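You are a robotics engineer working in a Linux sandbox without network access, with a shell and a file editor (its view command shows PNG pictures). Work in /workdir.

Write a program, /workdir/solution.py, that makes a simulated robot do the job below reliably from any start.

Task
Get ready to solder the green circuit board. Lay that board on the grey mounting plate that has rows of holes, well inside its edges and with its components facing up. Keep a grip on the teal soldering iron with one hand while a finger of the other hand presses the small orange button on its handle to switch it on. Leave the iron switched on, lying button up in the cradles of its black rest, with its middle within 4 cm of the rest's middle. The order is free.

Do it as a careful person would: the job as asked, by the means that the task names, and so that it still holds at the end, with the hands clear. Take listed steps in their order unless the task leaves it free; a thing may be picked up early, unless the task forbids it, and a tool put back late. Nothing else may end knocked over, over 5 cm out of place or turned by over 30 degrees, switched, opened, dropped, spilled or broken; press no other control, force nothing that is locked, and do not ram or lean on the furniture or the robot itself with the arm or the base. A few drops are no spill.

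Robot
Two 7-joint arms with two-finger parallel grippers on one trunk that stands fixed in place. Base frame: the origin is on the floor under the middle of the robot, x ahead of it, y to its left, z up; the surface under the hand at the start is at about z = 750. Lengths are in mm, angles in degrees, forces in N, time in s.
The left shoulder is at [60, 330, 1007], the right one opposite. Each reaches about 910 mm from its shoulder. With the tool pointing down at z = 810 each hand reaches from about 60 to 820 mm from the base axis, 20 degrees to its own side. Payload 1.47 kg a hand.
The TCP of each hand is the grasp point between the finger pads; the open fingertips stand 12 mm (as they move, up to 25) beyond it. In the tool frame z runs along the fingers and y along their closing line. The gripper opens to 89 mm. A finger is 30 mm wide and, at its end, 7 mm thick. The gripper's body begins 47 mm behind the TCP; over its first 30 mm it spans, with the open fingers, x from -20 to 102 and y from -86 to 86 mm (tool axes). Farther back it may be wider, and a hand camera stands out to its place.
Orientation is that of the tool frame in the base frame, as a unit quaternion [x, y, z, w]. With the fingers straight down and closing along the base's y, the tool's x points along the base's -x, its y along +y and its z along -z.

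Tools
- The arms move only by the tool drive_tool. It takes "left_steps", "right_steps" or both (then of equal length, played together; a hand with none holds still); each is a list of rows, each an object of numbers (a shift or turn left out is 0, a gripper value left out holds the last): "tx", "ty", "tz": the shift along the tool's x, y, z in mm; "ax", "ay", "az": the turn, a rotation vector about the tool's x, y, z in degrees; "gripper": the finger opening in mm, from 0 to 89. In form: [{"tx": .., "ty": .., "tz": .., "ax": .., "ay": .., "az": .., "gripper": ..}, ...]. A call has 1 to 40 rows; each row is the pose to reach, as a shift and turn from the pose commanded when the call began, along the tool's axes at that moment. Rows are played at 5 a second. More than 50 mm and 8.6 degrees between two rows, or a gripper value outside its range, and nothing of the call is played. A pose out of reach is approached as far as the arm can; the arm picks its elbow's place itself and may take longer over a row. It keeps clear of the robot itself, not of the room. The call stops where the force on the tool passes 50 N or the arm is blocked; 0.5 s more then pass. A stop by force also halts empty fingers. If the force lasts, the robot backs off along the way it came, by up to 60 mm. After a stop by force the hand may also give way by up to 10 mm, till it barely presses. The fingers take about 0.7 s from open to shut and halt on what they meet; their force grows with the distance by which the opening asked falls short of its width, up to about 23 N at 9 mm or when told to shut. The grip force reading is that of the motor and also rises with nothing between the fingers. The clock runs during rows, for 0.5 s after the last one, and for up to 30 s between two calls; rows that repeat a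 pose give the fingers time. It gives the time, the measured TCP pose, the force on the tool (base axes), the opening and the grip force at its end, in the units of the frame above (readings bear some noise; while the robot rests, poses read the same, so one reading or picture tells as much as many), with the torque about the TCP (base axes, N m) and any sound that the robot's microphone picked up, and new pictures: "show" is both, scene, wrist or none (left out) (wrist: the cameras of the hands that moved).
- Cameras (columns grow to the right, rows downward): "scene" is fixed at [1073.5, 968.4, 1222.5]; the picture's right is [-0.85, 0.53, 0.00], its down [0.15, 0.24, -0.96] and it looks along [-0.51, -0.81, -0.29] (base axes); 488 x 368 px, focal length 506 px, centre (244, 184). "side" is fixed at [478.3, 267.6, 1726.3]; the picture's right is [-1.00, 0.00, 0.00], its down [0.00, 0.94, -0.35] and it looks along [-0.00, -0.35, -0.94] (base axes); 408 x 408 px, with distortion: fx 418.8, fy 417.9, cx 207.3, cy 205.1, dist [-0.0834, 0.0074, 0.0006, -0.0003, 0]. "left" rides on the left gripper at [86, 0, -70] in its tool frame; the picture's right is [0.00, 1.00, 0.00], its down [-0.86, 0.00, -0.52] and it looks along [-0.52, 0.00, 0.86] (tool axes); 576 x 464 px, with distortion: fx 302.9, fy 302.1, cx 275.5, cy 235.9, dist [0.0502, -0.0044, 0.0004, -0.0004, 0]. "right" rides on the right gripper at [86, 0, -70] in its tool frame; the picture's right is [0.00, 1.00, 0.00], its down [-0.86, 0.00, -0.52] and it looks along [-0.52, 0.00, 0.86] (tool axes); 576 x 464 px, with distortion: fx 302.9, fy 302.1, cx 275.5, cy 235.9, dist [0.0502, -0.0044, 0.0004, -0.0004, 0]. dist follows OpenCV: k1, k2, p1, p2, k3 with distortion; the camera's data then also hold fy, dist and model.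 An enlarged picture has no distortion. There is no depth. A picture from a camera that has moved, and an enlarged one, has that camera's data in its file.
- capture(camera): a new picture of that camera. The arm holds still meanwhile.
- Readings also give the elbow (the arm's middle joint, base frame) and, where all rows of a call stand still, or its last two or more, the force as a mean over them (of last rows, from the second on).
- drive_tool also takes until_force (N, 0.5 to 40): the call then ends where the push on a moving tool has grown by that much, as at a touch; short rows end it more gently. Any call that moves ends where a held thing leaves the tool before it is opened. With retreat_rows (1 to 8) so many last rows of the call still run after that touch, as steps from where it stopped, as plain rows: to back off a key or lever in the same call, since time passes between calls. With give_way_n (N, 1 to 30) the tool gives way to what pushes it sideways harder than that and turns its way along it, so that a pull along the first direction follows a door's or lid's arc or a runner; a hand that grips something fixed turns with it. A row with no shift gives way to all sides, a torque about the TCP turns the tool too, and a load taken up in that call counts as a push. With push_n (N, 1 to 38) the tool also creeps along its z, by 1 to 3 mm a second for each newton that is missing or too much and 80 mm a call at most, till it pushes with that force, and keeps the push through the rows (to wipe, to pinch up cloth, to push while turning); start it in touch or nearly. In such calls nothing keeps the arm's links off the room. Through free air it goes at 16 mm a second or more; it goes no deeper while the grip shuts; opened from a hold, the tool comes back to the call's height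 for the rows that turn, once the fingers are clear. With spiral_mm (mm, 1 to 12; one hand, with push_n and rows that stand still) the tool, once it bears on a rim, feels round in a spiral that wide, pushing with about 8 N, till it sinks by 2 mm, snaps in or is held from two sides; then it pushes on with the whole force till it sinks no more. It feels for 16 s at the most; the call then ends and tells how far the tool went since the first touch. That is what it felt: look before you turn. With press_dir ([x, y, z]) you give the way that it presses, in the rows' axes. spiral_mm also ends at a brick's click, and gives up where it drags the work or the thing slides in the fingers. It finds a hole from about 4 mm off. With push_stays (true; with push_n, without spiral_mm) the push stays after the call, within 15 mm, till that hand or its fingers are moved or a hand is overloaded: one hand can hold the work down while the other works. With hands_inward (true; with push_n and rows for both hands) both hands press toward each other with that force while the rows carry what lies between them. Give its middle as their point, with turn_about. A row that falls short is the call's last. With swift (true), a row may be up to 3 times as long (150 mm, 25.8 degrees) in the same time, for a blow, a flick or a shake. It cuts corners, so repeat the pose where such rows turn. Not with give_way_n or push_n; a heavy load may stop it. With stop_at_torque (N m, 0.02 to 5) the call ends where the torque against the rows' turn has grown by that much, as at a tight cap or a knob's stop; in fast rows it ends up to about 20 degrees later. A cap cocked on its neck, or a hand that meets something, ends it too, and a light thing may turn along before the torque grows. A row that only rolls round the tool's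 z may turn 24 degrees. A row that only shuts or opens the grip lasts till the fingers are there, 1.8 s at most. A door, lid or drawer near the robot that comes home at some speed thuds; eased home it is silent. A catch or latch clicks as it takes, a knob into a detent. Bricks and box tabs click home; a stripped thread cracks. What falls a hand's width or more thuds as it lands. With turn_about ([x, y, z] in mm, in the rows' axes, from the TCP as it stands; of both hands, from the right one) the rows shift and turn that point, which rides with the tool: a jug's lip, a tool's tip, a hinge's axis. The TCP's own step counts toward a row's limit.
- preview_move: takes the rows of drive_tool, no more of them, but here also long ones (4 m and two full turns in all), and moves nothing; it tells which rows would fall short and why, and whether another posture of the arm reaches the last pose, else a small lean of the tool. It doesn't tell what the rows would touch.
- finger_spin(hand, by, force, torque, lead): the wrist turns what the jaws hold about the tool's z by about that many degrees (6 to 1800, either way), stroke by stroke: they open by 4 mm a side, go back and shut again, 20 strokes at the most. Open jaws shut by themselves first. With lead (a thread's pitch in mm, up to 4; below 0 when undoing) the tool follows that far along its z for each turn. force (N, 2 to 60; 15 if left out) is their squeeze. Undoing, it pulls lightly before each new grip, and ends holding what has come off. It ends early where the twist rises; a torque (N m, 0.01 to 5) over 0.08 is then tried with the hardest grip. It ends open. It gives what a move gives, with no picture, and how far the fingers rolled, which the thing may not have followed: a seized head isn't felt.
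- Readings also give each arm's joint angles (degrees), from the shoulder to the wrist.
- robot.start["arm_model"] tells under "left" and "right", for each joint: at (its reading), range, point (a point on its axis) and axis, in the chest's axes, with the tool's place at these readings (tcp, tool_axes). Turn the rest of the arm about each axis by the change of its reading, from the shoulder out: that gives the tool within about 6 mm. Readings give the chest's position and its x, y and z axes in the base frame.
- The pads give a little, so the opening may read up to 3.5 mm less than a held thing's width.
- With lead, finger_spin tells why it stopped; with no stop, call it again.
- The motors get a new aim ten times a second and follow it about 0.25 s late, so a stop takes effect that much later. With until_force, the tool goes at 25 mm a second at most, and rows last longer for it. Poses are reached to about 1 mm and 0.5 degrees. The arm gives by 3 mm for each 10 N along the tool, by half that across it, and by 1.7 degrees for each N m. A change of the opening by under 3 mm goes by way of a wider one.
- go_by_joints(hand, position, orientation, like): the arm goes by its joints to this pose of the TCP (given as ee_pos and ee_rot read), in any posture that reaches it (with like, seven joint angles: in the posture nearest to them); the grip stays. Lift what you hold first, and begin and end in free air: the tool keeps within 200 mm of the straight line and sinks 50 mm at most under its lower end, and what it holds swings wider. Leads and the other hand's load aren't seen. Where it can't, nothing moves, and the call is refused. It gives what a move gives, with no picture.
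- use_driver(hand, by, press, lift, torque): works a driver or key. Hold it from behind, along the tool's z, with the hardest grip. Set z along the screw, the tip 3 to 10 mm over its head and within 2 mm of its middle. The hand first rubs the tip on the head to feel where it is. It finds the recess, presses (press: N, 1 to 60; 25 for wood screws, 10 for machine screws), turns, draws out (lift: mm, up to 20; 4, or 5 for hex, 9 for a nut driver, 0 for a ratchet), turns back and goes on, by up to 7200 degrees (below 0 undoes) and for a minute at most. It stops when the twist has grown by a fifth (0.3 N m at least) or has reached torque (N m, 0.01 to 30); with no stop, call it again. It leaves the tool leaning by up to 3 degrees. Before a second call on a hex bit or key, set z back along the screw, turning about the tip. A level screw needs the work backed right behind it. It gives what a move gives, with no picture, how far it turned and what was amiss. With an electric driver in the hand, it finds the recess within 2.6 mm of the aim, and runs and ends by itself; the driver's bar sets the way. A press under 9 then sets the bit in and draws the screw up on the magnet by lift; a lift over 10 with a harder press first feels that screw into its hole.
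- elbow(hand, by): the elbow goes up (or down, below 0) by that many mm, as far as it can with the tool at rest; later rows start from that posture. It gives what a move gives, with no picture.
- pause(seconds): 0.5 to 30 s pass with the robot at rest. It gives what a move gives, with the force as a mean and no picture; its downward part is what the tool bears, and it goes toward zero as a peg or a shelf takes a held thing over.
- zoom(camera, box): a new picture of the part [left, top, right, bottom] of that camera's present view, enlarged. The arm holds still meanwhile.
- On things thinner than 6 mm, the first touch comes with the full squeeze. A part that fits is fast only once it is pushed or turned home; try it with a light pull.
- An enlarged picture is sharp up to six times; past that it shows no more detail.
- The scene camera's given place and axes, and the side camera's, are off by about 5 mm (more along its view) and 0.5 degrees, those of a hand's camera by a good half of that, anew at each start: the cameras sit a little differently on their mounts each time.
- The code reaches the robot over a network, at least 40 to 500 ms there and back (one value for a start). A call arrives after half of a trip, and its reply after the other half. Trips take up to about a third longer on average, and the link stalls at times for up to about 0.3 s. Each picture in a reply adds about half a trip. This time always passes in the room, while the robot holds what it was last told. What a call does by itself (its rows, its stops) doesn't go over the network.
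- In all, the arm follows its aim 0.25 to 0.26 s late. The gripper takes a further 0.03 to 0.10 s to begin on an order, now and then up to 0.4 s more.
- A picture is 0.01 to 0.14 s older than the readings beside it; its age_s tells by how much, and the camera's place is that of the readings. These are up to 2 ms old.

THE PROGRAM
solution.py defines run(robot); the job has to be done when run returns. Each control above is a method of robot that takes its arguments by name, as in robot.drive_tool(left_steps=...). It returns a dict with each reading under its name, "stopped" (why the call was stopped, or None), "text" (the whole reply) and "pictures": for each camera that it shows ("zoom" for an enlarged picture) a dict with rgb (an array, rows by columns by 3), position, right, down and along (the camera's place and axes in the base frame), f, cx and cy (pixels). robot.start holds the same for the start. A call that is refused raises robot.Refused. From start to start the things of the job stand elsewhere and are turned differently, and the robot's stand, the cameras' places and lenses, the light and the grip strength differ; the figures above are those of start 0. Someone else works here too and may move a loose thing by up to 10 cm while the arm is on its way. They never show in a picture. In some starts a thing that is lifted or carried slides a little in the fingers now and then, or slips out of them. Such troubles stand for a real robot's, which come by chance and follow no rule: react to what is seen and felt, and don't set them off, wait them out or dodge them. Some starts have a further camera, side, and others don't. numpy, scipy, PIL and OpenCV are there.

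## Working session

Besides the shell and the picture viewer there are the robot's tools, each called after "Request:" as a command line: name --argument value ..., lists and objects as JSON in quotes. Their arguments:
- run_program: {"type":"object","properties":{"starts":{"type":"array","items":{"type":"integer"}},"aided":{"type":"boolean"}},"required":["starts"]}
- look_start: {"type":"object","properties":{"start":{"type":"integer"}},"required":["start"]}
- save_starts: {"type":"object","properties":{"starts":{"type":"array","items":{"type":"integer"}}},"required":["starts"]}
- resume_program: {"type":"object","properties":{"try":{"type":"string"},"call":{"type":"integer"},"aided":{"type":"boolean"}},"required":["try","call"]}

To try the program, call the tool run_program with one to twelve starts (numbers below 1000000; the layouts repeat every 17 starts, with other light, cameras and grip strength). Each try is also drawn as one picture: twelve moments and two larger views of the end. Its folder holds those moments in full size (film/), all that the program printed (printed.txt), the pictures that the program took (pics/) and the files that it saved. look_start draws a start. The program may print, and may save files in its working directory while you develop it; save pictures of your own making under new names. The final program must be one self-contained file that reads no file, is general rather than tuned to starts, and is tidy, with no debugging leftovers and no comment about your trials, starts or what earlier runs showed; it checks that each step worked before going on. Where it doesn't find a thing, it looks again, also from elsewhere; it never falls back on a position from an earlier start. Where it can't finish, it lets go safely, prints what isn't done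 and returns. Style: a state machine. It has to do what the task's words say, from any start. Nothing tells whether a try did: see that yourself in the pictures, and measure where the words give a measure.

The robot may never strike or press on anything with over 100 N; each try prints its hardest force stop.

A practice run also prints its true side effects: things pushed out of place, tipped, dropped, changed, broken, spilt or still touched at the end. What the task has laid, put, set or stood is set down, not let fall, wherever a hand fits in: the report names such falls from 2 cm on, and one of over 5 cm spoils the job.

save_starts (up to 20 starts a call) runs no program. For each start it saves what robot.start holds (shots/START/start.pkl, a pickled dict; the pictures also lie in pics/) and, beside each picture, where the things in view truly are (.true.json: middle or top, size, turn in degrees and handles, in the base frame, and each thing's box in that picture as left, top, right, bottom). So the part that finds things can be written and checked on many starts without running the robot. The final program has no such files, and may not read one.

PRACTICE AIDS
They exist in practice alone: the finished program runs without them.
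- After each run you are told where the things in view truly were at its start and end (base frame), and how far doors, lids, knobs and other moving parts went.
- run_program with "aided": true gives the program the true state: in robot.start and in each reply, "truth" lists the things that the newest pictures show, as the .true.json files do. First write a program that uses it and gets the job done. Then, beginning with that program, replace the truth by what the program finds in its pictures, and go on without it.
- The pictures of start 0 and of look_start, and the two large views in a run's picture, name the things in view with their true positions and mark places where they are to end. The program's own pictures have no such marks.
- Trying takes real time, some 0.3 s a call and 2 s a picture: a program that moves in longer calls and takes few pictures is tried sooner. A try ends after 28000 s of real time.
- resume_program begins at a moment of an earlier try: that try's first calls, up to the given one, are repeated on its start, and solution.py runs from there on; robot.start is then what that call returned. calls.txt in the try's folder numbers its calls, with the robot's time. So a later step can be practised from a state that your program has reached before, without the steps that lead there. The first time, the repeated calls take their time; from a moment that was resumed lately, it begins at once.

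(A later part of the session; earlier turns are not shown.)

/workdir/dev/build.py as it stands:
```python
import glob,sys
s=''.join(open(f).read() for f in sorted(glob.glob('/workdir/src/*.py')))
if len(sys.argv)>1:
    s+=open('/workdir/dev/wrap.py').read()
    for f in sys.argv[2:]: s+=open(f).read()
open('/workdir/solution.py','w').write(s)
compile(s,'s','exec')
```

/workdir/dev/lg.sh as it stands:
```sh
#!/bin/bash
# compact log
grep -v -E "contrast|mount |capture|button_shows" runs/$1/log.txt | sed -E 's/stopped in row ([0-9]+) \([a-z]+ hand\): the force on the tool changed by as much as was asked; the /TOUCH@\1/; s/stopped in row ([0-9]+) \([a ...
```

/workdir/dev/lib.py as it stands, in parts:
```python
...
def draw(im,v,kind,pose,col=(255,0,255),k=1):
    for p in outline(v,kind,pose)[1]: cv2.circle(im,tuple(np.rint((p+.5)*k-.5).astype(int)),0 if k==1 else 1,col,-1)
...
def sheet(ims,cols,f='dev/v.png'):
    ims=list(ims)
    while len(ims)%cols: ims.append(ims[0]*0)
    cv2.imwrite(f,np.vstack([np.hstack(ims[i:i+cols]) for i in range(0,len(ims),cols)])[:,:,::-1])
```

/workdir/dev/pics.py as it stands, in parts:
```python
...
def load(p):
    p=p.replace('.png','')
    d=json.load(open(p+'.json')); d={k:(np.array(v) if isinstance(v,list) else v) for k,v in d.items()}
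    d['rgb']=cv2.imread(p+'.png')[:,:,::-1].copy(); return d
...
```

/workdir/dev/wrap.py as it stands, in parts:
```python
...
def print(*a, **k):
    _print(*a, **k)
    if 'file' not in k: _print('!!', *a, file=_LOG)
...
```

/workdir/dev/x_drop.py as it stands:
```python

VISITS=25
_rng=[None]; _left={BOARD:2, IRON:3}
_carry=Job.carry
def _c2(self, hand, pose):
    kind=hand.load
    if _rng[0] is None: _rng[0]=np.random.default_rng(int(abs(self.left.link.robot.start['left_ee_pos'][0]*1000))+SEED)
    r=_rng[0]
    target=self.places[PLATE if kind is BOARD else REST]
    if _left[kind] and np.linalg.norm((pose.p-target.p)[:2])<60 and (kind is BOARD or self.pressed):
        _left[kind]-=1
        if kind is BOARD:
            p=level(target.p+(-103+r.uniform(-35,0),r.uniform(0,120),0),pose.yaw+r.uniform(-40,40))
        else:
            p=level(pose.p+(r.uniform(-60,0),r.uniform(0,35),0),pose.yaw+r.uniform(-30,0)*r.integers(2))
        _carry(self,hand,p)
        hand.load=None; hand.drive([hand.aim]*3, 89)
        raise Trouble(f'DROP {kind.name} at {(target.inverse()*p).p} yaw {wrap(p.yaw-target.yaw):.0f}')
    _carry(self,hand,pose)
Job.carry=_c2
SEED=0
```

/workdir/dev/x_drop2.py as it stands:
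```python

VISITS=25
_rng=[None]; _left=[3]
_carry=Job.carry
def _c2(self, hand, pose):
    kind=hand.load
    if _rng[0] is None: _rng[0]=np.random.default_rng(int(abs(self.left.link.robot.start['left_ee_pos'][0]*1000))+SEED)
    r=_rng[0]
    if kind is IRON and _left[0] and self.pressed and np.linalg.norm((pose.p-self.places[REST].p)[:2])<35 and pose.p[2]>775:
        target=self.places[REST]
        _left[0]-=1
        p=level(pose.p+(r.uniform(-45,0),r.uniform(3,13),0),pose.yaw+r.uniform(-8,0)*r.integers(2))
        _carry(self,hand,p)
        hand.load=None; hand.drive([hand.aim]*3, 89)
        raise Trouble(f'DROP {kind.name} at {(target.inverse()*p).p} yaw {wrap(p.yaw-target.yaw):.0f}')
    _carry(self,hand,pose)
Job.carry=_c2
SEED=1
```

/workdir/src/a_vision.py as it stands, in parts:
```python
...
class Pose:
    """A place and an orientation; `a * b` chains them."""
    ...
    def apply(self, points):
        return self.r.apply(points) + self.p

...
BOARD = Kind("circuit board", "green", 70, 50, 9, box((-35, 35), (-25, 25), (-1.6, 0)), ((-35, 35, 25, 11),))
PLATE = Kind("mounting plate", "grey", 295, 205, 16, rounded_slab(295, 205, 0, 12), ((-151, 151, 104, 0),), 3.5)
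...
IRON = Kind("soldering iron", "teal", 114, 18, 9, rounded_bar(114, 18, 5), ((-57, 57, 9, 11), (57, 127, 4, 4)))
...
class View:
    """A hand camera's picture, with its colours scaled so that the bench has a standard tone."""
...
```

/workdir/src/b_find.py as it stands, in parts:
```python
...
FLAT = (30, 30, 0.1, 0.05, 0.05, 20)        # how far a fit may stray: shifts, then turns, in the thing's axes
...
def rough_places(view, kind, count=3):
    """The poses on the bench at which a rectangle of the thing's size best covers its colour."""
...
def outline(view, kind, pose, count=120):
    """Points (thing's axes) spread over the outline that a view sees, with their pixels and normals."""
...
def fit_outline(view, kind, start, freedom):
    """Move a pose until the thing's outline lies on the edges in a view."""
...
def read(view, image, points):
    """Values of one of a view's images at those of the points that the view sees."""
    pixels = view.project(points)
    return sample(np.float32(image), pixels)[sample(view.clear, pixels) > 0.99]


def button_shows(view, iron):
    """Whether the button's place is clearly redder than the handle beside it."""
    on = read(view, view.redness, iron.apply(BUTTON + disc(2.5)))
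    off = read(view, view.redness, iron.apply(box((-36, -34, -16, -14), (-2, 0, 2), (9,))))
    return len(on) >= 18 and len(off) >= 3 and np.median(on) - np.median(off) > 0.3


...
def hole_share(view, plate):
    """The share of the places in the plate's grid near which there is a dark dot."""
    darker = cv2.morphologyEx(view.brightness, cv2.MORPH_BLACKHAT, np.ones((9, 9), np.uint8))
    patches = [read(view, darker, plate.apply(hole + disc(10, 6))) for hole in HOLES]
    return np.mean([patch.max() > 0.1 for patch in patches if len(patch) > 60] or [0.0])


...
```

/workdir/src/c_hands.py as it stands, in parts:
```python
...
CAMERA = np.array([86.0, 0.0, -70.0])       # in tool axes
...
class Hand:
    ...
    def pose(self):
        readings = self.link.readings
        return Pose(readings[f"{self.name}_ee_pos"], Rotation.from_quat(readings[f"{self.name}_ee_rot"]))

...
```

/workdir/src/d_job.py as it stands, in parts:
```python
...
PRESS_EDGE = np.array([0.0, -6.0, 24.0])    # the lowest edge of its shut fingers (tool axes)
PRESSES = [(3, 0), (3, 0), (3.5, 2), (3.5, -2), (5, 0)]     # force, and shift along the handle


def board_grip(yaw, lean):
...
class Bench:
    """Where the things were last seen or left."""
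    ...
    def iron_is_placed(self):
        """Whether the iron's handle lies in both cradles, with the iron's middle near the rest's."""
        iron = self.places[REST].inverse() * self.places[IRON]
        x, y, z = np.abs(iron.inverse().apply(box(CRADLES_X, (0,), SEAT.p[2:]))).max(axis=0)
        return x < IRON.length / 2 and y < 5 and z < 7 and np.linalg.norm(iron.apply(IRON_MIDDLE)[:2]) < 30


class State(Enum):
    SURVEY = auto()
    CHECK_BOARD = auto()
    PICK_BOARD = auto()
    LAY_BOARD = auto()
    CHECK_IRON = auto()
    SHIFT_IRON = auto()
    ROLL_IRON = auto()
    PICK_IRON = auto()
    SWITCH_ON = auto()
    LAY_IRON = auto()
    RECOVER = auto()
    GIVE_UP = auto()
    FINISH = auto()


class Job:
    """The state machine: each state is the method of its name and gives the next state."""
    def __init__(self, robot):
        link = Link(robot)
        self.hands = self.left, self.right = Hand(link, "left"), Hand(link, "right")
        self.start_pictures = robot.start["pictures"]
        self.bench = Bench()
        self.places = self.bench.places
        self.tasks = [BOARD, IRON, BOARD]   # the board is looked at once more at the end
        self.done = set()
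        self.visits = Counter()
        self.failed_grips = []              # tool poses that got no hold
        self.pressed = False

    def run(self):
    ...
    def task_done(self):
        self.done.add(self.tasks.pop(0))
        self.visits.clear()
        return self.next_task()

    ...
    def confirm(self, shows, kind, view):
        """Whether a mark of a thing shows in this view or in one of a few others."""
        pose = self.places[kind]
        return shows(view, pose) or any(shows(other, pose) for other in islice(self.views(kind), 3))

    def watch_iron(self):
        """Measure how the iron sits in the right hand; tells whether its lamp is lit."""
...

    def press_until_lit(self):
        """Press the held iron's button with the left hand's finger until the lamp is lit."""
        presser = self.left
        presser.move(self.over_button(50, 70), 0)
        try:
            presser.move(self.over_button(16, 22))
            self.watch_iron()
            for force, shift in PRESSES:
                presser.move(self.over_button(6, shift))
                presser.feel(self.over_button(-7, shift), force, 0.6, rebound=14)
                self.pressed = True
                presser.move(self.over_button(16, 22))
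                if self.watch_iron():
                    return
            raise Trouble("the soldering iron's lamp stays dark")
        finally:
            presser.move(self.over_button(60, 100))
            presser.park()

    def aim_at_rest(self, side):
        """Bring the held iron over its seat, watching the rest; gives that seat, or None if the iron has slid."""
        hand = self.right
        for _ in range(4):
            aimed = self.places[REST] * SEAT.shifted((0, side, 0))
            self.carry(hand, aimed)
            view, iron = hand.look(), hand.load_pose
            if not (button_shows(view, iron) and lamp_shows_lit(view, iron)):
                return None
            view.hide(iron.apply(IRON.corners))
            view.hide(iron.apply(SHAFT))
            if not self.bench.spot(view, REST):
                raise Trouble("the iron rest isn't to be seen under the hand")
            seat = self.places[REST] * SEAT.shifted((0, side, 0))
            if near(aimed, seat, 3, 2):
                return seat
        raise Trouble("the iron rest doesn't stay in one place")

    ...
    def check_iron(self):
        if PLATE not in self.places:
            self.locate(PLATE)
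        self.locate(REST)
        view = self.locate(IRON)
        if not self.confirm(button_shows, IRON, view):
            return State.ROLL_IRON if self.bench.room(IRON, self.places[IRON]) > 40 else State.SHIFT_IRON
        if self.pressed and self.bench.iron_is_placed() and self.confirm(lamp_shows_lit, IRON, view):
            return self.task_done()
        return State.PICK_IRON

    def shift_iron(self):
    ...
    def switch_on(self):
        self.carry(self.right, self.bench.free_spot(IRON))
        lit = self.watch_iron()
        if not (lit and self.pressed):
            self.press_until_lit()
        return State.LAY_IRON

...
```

View /workdir/dev/v.png

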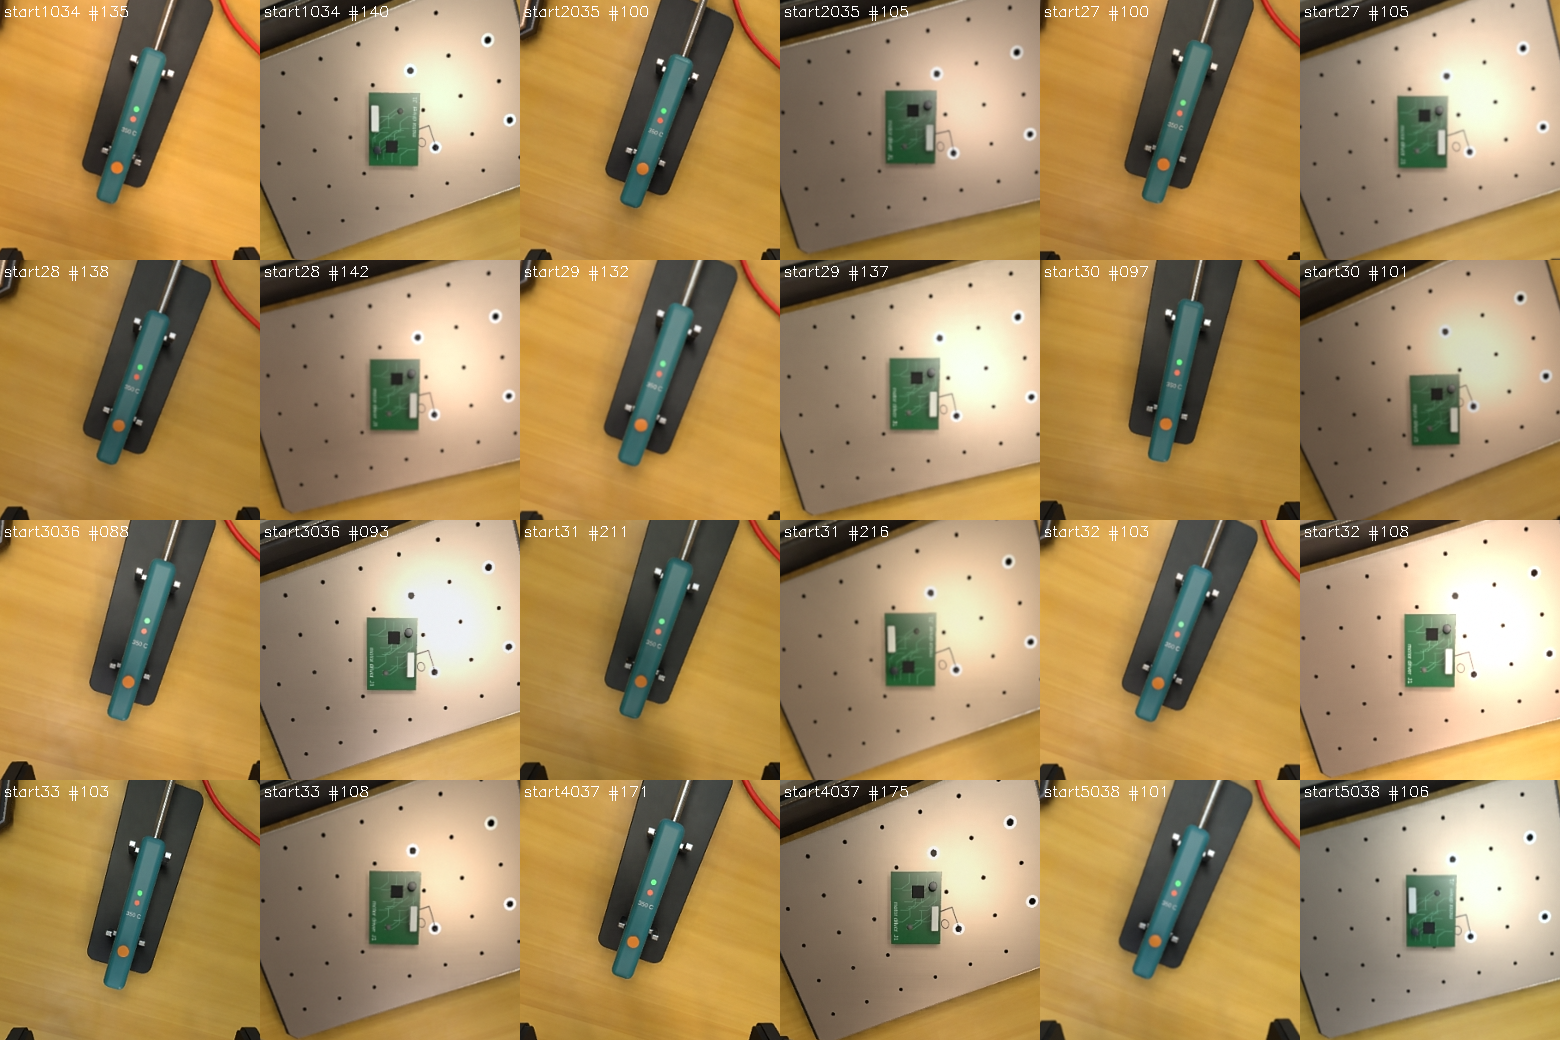

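```bash
cd /workdir && python3 - <<'EOF'
p='src/d_job.py'; s=open(p).read()
def rep(a,b):
    global s
    assert s.count(a)==1,a
    s=s.replace(a,b)
rep("""# force, and shift along the handle
""","""# force, and shift along the handle
MOST_PRESSES = 15                           # after so many the iron goes into its rest even with a dark lamp
""")
rep("        self.pressed = False\n","        self.presses = 0\n")
rep("""    def press_until_lit(self):""","""    def needs_press(self, lit):
        return self.presses == 0 or (not lit and self.presses < MOST_PRESSES)

    def press_until_lit(self):""")
rep("                self.pressed = True\n","                self.presses += 1\n")
rep("""            if not (button_shows(view, iron) and lamp_shows_lit(view, iron)):
""","""            if not button_shows(view, iron) or self.needs_press(lamp_shows_lit(view, iron)):
""")
rep("""gives that seat, or None if the iron has slid.""","""gives that seat, or None if the iron is amiss.""")
rep("""        if self.pressed and self.bench.iron_is_placed() and self.confirm(lamp_shows_lit, IRON, view):
            return self.task_done()
        return State.PICK_IRON
""","""        if not self.bench.iron_is_placed():
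            return State.PICK_IRON
        lit = self.confirm(lamp_shows_lit, IRON, view)
        if self.needs_press(lit):
            return State.PICK_IRON
        return self.task_done() if lit else State.GIVE_UP
""")
rep("""        lit = self.watch_iron()
        if not (lit and self.pressed):
""","""        if self.needs_press(self.watch_iron()):
""")
open(p,'w').write(s)
EOF
sed -i 's/self\.pressed/self.presses/' dev/x_drop.py dev/x_drop2.py; grep -n pressed src/*.py
cat > dev/x_blind.py <<'EOF'

VISITS=6
lamp_shows_lit=lambda v,p: False
_spot=Bench.spot
Bench.spot=lambda self,view,kind: False if kind is BOARD else _spot(self,view,kind)
_cb=Job.check_board
Job.check_board=lambda self: State.GIVE_UP if self.visits[State.CHECK_BOARD]>0 else _cb(self)
EOF
python3 dev/build.py dev dev/x_blind.py
```

```text
(no output)
```

Request:
run_program --starts '[1,7]' --aided true

```text
start 1: the program ran to its end; ended at 494 s after 283 calls; force stops 0; side effects: none; picture: runs/021_start1/film.png
truly, at the start (base frame, mm): circuit board middle [509.0, 345.0, 760.0], turned -120.0 degrees; mounting plate top [676.0, 153.0, 766.0], turned -90.0 degrees; soldering iron middle [428.0, 107.0, 759.0], turned 153.0 degrees; soldering iron button middle [454.0, 160.0, 769.0], slid to -0.0 (shut 0.0, open 2.0); iron rest top [558.0, -110.0, 770.0], turned -90.0 degrees; iron rest middle [570.0, -110.0, 767.0], turned -90.0 degrees; nut middle [425.0, -365.0, 754.0], turned -90.0 degrees; washer middle [470.0, -370.0, 751.0], turned -90.0 degrees; upper door latch middle [779.0, -215.0, 934.0], turned to 0.0 degrees (shut 0.0, open 90.0); bolt middle [350.0, -370.0, 759.0], turned -10.0 degrees; nut middle [435.0, -395.0, 754.0], turned -70.0 degrees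; washer middle [490.0, -400.0, 751.0], turned -90.0 degrees; barrel plug middle [743.0, -53.0, 755.0], turned -100.0 degrees; mounting plate middle [676.0, 153.0, 758.0], turned -90.0 degrees; bolt middle [340.0, -405.0, 759.0], turned 7.0 degrees; supply lead middle [620.0, -381.0, 753.0]
truly, at the end (base frame, mm): circuit board middle [509.0, 345.0, 760.0], turned -120.0 degrees; mounting plate top [676.0, 153.0, 766.0], turned -90.0 degrees; soldering iron middle [577.0, -111.0, 779.0], turned -90.0 degrees; soldering iron button middle [518.0, -110.0, 789.0], slid to -0.0 (shut 0.0, open 2.0); iron rest top [558.0, -110.0, 770.0], turned -90.0 degrees; run switch middle [417.0, -461.0, 794.0], turned to -22.0 degrees (shut -22.0, open 22.0); test disc middle [435.0, -550.0, 822.0], turned to -0.0 degrees (shut 0.0, open 360.0); nut middle [435.0, -395.0, 754.0], turned -70.0 degrees; nut middle [425.0, -365.0, 754.0], turned -90.0 degrees; bolt middle [350.0, -370.0, 759.0], turned -10.0 degrees; bolt middle [340.0, -405.0, 759.0], turned 7.0 degrees; washer middle [470.0, -370.0, 751.0], turned -90.0 degrees; motor test jig middle [435.0, -510.0, 780.0], turned -90.0 degrees; washer middle [490.0, -400.0, 751.0], turned -90.0 degrees; supply lead middle [620.0, -381.0, 753.0]; supply lead middle [662.0, -366.0, 753.0]
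truly, parts that move: soldering iron button slides from 0 (shut) to 2 (open) mm: -0 at the start, -0 to -0 on the way, -0 at the end; upper door latch turns from 0 (shut) to 90 (open) degrees: 0 at the start, 0 to 0 on the way, 0 at the end; run switch turns from -22 (shut) to 22 (open) degrees: -22 at the start, -22 to -22 on the way, -22 at the end; test disc turns from 0 (shut) to 360 (open) degrees: -0 at the start, -0 to -0 on the way, -0 at the end; right alt key slides from 0 (shut) to 4 (open) mm: -0 at the start, -0 to -0 on the way, -0 at the end; lower door latch turns from 0 (shut) to 90 (open) degrees: -0 at the start, -0 to -0 on the way, -0 at the end; computer side door turns from 0 (shut) to 50 (open) degrees: 0 at the start, 0 to 0 on the way, 0 at the end; computer power button slides from 0 (shut) to 2 (open) mm: -0 at the start, -0 to -0 on the way, -0 at the end
SURVEY: the circuit board isn't to be seen
SWITCH_ON: the soldering iron's lamp stays dark
SWITCH_ON: the soldering iron's lamp stays dark
SWITCH_ON: the soldering iron's lamp stays dark
Not done: the circuit board lies on the mounting plate with its components up
Not done: the soldering iron lies switched on in its rest

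start 7: the program ran to its end; ended at 442 s after 259 calls; force stops 0; side effects: none; picture: runs/021_start7/film.png
truly, at the start (base frame, mm): circuit board middle [429.0, 254.0, 760.0], turned -136.0 degrees; mounting plate top [776.0, 53.0, 766.0], turned -90.0 degrees; soldering iron middle [453.0, 24.0, 759.0], turned 10.0 degrees; soldering iron button middle [463.0, -35.0, 769.0], slid to -0.0 (shut 0.0, open 2.0); iron rest top [658.0, -210.0, 770.0], turned -90.0 degrees; iron rest middle [670.0, -210.0, 767.0], turned -90.0 degrees; bolt middle [450.0, -470.0, 759.0], turned -10.0 degrees; nut middle [525.0, -465.0, 754.0], turned -90.0 degrees
truly, at the end (base frame, mm): circuit board middle [429.0, 254.0, 760.0], turned -136.0 degrees; mounting plate top [776.0, 53.0, 766.0], turned -90.0 degrees; soldering iron middle [678.0, -211.0, 779.0], turned -90.0 degrees; soldering iron button middle [619.0, -211.0, 789.0], slid to -0.0 (shut 0.0, open 2.0); iron rest top [658.0, -210.0, 770.0], turned -90.0 degrees; bolt middle [450.0, -470.0, 759.0], turned -10.0 degrees; bolt middle [440.0, -505.0, 759.0], turned 7.0 degrees; nut middle [525.0, -465.0, 754.0], turned -90.0 degrees; run switch middle [517.0, -561.0, 794.0], turned to -22.0 degrees (shut -22.0, open 22.0); nut middle [535.0, -495.0, 754.0], turned -70.0 degrees; washer middle [570.0, -470.0, 751.0], turned -90.0 degrees; washer middle [590.0, -500.0, 751.0], turned -90.0 degrees; motor test jig middle [535.0, -610.0, 780.0], turned -90.0 degrees; test disc middle [535.0, -650.0, 822.0], turned to -0.0 degrees (shut 0.0, open 360.0); supply lead middle [720.0, -482.0, 753.0]; iron rest middle [670.0, -210.0, 767.0], turned -90.0 degrees
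truly, parts that move: soldering iron button slides from 0 (shut) to 2 (open) mm: -0 at the start, -0 to -0 on the way, -0 at the end; test disc turns from 0 (shut) to 360 (open) degrees: -0 at the start, -0 to -0 on the way, -0 at the end; run switch turns from -22 (shut) to 22 (open) degrees: -22 at the start, -22 to -22 on the way, -22 at the end; space key slides from 0 (shut) to 4 (open) mm: -0 at the start, -0 to -0 on the way, -0 at the end; alt key slides from 0 (shut) to 4 (open) mm: -0 at the start, -0 to -0 on the way, -0 at the end; lower door latch turns from 0 (shut) to 90 (open) degrees: -0 at the start, -0 to -0 on the way, -0 at the end; right alt key slides from 0 (shut) to 4 (open) mm: -0 at the start, -0 to -0 on the way, -0 at the end; right arrow key slides from 0 (shut) to 4 (open) mm: -0 at the start, -0 to -0 on the way, -0 at the end
SURVEY: the circuit board isn't to be seen
SWITCH_ON: the soldering iron's lamp stays dark
SWITCH_ON: the soldering iron's lamp stays dark
SWITCH_ON: the soldering iron's lamp stays dark
Not done: the circuit board lies on the mounting plate with its components up
Not done: the soldering iron lies switched on in its rest
```

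```bash
cd /workdir && for r in runs/019_* runs/020_*; do echo -n "$(basename $r) "; grep '^==' $r/log.txt | cut -c4- | sed -E 's/CHECK_BOARD/cb/;s/PICK_BOARD/pb/;s/LAY_BOARD/lb/;s/CHECK_IRON/ci/;s/PICK_IRON/pi/;s/SWITCH_ON/on/;s/LAY_IRON/li/;s/SURVEY//;s/RECOVER/!/;s/_IRON//' | tr '\n' ' '; echo; done
```

```text
019_start17  pb ! cb pb lb cb ci pi on ! ci pi on li ! ci pi on li on li on li ci cb FINISH 
019_start18  pb lb cb ci pi SHIFT ci pi on li ci cb FINISH 
019_start19  pb lb cb ci pi ! ci pi on li ci cb FINISH 
019_start20  pb lb cb ci pi on li ci cb FINISH 
019_start21  pb lb ! cb pb lb cb ci pi on li on li ci cb FINISH 
019_start22  pb lb cb ci pi SHIFT ci pi ! ci pi on li ci cb FINISH 
019_start23  pb ! cb pb lb cb ci pi SHIFT ci pi on li ci cb FINISH 
019_start24  pb ! cb pb lb cb ci pi on li ci cb FINISH 
019_start25  pb lb cb ci pi ! ci pi ! ci pi on li ci cb FINISH 
019_start26  pb lb cb ci pi on li ci cb FINISH 
020_start1034  pb lb cb ci pi on li on li on ! ci pi on li ci cb FINISH 
020_start2035  pb lb ! cb pb lb cb ci pi on li ci cb FINISH 
020_start27  pb lb ! cb pb lb cb ci pi on li ci cb FINISH 
020_start28  pb lb cb ci pi SHIFT ! ci pi SHIFT ci pi on li ci cb FINISH 
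020_start29  pb lb cb ci pi on li on ! ci pi ! ci pi on li ci cb FINISH 
020_start30  pb lb ! cb ci pi ! ci pi on li ci cb FINISH 
020_start3036  pb lb cb ci pi on li ci cb FINISH 
020_start31  pb lb cb pb lb cb ci pi on ! ci pi on li ! ci pi on ! ci pi ! ci pi on li ci cb FINISH 
020_start32  pb lb ! cb pb lb cb ci pi on li ci cb FINISH 
020_start33  pb lb cb ci pi on ! ci pi on li ci cb FINISH 
020_start4037  pb lb cb ci pi on li on li ! ci pi on li ! ci pi SHIFT ci pi on li ci cb FINISH 
020_start5038  pb lb cb ci pi SHIFT ci pi on li ci cb FINISH 
```

View /workdir/runs/020_start31/film.png

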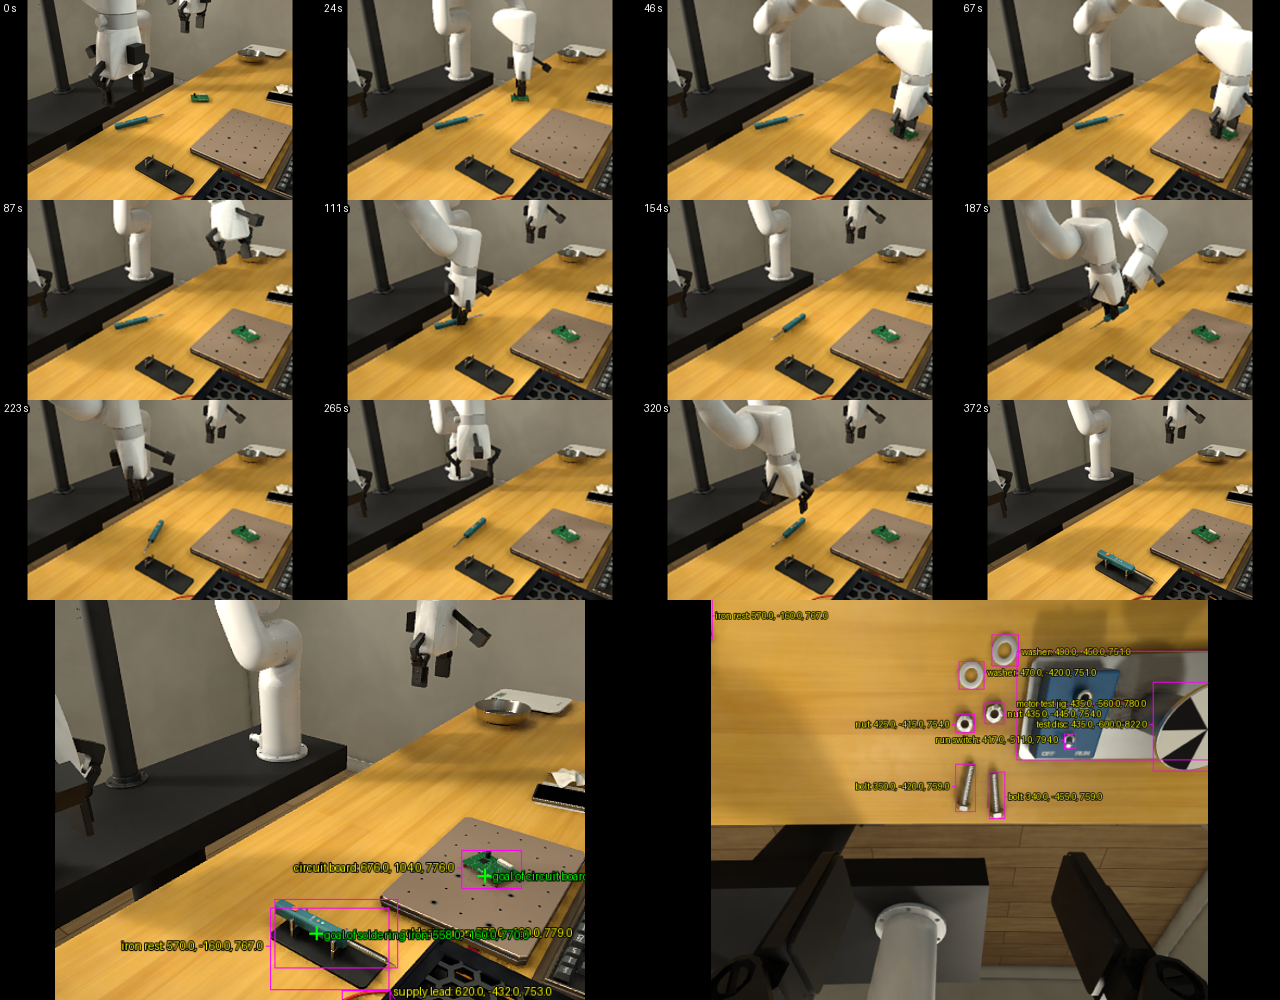

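```bash
cd /workdir && bash dev/lg.sh 020_start31 120 | awk '/== LAY_BOARD/{c++} c==1' | head -24; for r in 019_start17 019_start21 020_start4037; do echo $r; grep -E "^==|fit iron hand|button_shows|lamp_shows" runs/$r/log.txt | awk '/== SWITCH_ON/{f=1} f' | sed -E 's/ +/ /g; s/button_shows/b/; s/lamp_shows_lit/l/; s/fit iron hand//' | tr '\n' ' ' | sed 's/==/\n==/g' | grep -E "SWITCH|LAY" | cut -c1-330; done
```

```text
== LAY_BOARD
 #14 t=40 left n=26 [716.1, 148.0, 818.2] w=49.9 
 #15 t=46 left n=29 [716.6, 148.4, 790.8] w=49.9 2 TOUCH@26
 #16 t=48 left n=3 [716.7, 148.4, 790.8] w=65.7 
 #17 t=50 left n=4 [715.9, 147.5, 860.5] w=65.7 
== CHECK_BOARD
 #19 t=53 left n=7 [634.8, 171.1, 989.2] w=88.8 
 fit plate flat m=0.54 sp=0.9 [722.1 147.9 766. ] [ 0. -0. -0.] 
 fit plate flat m=1.00 sp=0.5 [676.5 104.9 766. ] [90. 0. 0.] 
 #22 t=56 left n=3 [600.8, 131.4, 989.3] w=88.8 
 fit plate flat m=1.00 sp=0.5 [676.5 104.4 766. ] [90. -0. 0.] 
 fit board flat m=0.98 sp=0.4 [716. 149.6 775. ] [-15.2 -0. 0. ] 
 components_show True
== PICK_BOARD
 #25 t=60 left n=7 [716.2, 150.2, 865.4] w=88.8 
 fit board flat m=0.99 sp=0.3 [716.5 148.5 775. ] [-15.2 0. -0. ] 
 #27 t=63 left n=3 [715.4, 149.3, 817.6] w=71.4 
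 fit board flat m=0.95 sp=0.2 [716.3 148.6 775. ] [-15.4 0. 0. ] 
 #29 t=67 left n=11 [715.7, 148.3, 789.6] w=71.4 3 
 #30 t=69 left n=3 [715.7, 148.3, 789.6] w=49.6 
 #32 t=71 left n=4 [715.2, 148.6, 816.7] w=49.6 
019_start17
== SWITCH_ON 
== SWITCH_ON   m=0.97 sp=1.3 [463.1 10.7 802.1] [-90.1 0.6 0.1]   b True  l False   m=0.97 sp=1.4 [463.2 10.4 801.9] [-90.1 0.6 -0. ]   b True  l False   m=0.97 sp=1.4 [463.2 10.3 801.4] [-90.2 0.6 -0. ]   b True  l True 
== LAY_IRON 
== SWITCH_ON   m=0.97 sp=1.3 [462.8 10.4 802.3] [-89.7 0.6 0. ]   b True  l True 
== LAY_IRON  b False 
== SWITCH_ON   m=0.97 sp=1.2 [463. 10.2 799.3] [-89.8 -2.8 0.2]   b True  l True 
== LAY_IRON  b False 
== SWITCH_ON   m=0.97 sp=1.3 [462.8 9.7 799.3] [-89.9 -3.8 -0.1]   b True  l True 
== LAY_IRON  b True  l True 
019_start21
== SWITCH_ON   m=0.97 sp=1.3 [516.1 10.9 800.9] [-90.3 0.7 -0.1]   b True  l False   m=0.97 sp=1.3 [516.1 10.8 800.7] [-90.3 0.8 -0.1]   b True  l False   m=0.96 sp=1.3 [515.6 10.8 798.7] [-90.4 0.4 -0.2]   b True  l True 
== LAY_IRON  b False 
== SWITCH_ON   m=0.96 sp=1.4 [516.1 9.6 796.3] [-90. -6.1 -0.1]   b True  l True 
== LAY_IRON  b True  l True 
020_start4037
== SWITCH_ON   m=0.96 sp=1.7 [412. 10.5 800.8] [-90.2 0.4 0.1]   b True  l False   m=0.96 sp=1.5 [411.9 10. 801.1] [-90.2 0.2 0.1]   b True  l False   m=0.96 sp=1.6 [411.8 10.4 799.5] [-90.2 -0. 0.1]   b True  l True 
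== LAY_IRON  b False 
== SWITCH_ON   m=0.96 sp=1.7 [412.6 8.3 795.8] [-89.8 -7.7 0.2]   b True  l True 
== LAY_IRON 
== SWITCH_ON   m=0.94 sp=1.4 [413.7 10.1 801.5] [-89.9 -0.2 -0.1]   b True  l True 
== LAY_IRON 
== SWITCH_ON   m=0.94 sp=1.6 [411.8 10.7 801.8] [-90.1 0.2 0. ]   b True  l True 
== LAY_IRON  b True  l True 
```

```bash
cd /workdir && grep -m3 "fit plate" runs/020_start31/log.txt; grep -h "fit plate" runs/020_*/log.txt runs/021_*/log.txt | awk '{print $4}' | sort | uniq -c | tr '\n' ';'; python3 - <<'EOF'
exec(open('/workdir/dev/lib.py').read())
ims=[]
for h in ('left','right'):
    im=cv2.imread(f'/workdir/runs/020_start31/pics/000_{h}.png')[:,:,::-1].copy(); j=json.load(open(f'/workdir/runs/020_start31/pics/000_{h}.json'))
    Rc=np.array([j['right'],j['down'],j['along']]).T; Rt=np.array([[0,1,0],[-0.857,0,-0.515],[-0.515,0,0.857]]).T
    R=Rotation.from_matrix(Rc@Rt.T); v=View(dict(j,rgb=im,position=np.array(j['position'])),Pose(j['position']-R.apply(CAMERA),R),89,np.zeros(3))
    for p in rough_places(v,PLATE):
        f=fit_outline(v,PLATE,p,FLAT); print(h,p.p,p.yaw,f.pose.p.round(),round(f.pose.yaw),round(f.match,2),round(f.spread,1),len(outline(v,PLATE,f.pose)[0]),hole_share(v,f.pose))
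        draw(im,v,PLATE,f.pose)
    ims.append(im)
sheet(ims,2,'/workdir/dev/v.png')
EOF
```

```text
     fit plate flat m=0.78 sp=1.2 [715.4 148.  766. ] [ 0.3  0.  -0. ] 
     fit plate flat m=0.54 sp=3.0 [908.9 176.5 766. ] [8.3 0.  0. ] 
     fit plate flat m=0.54 sp=0.9 [722.1 147.9 766. ] [ 0. -0. -0.] 
      2 m=0.54;      1 m=0.78;     42 m=1.00;left [710.33333333 147.33333333 766.        ] 0.0 [715. 148. 766.] 0 0.79 1.2 101 0.8857142857142857
left [915.33333333 174.66666667 766.        ] 9.999999999999998 [909. 176. 766.] 8 0.54 3.0 120 0.8285714285714286
right [669.33333333 106.33333333 766.        ] 89.99999999999999 [672. 106. 766.] 90 1.0 1.2 43 1.0
```

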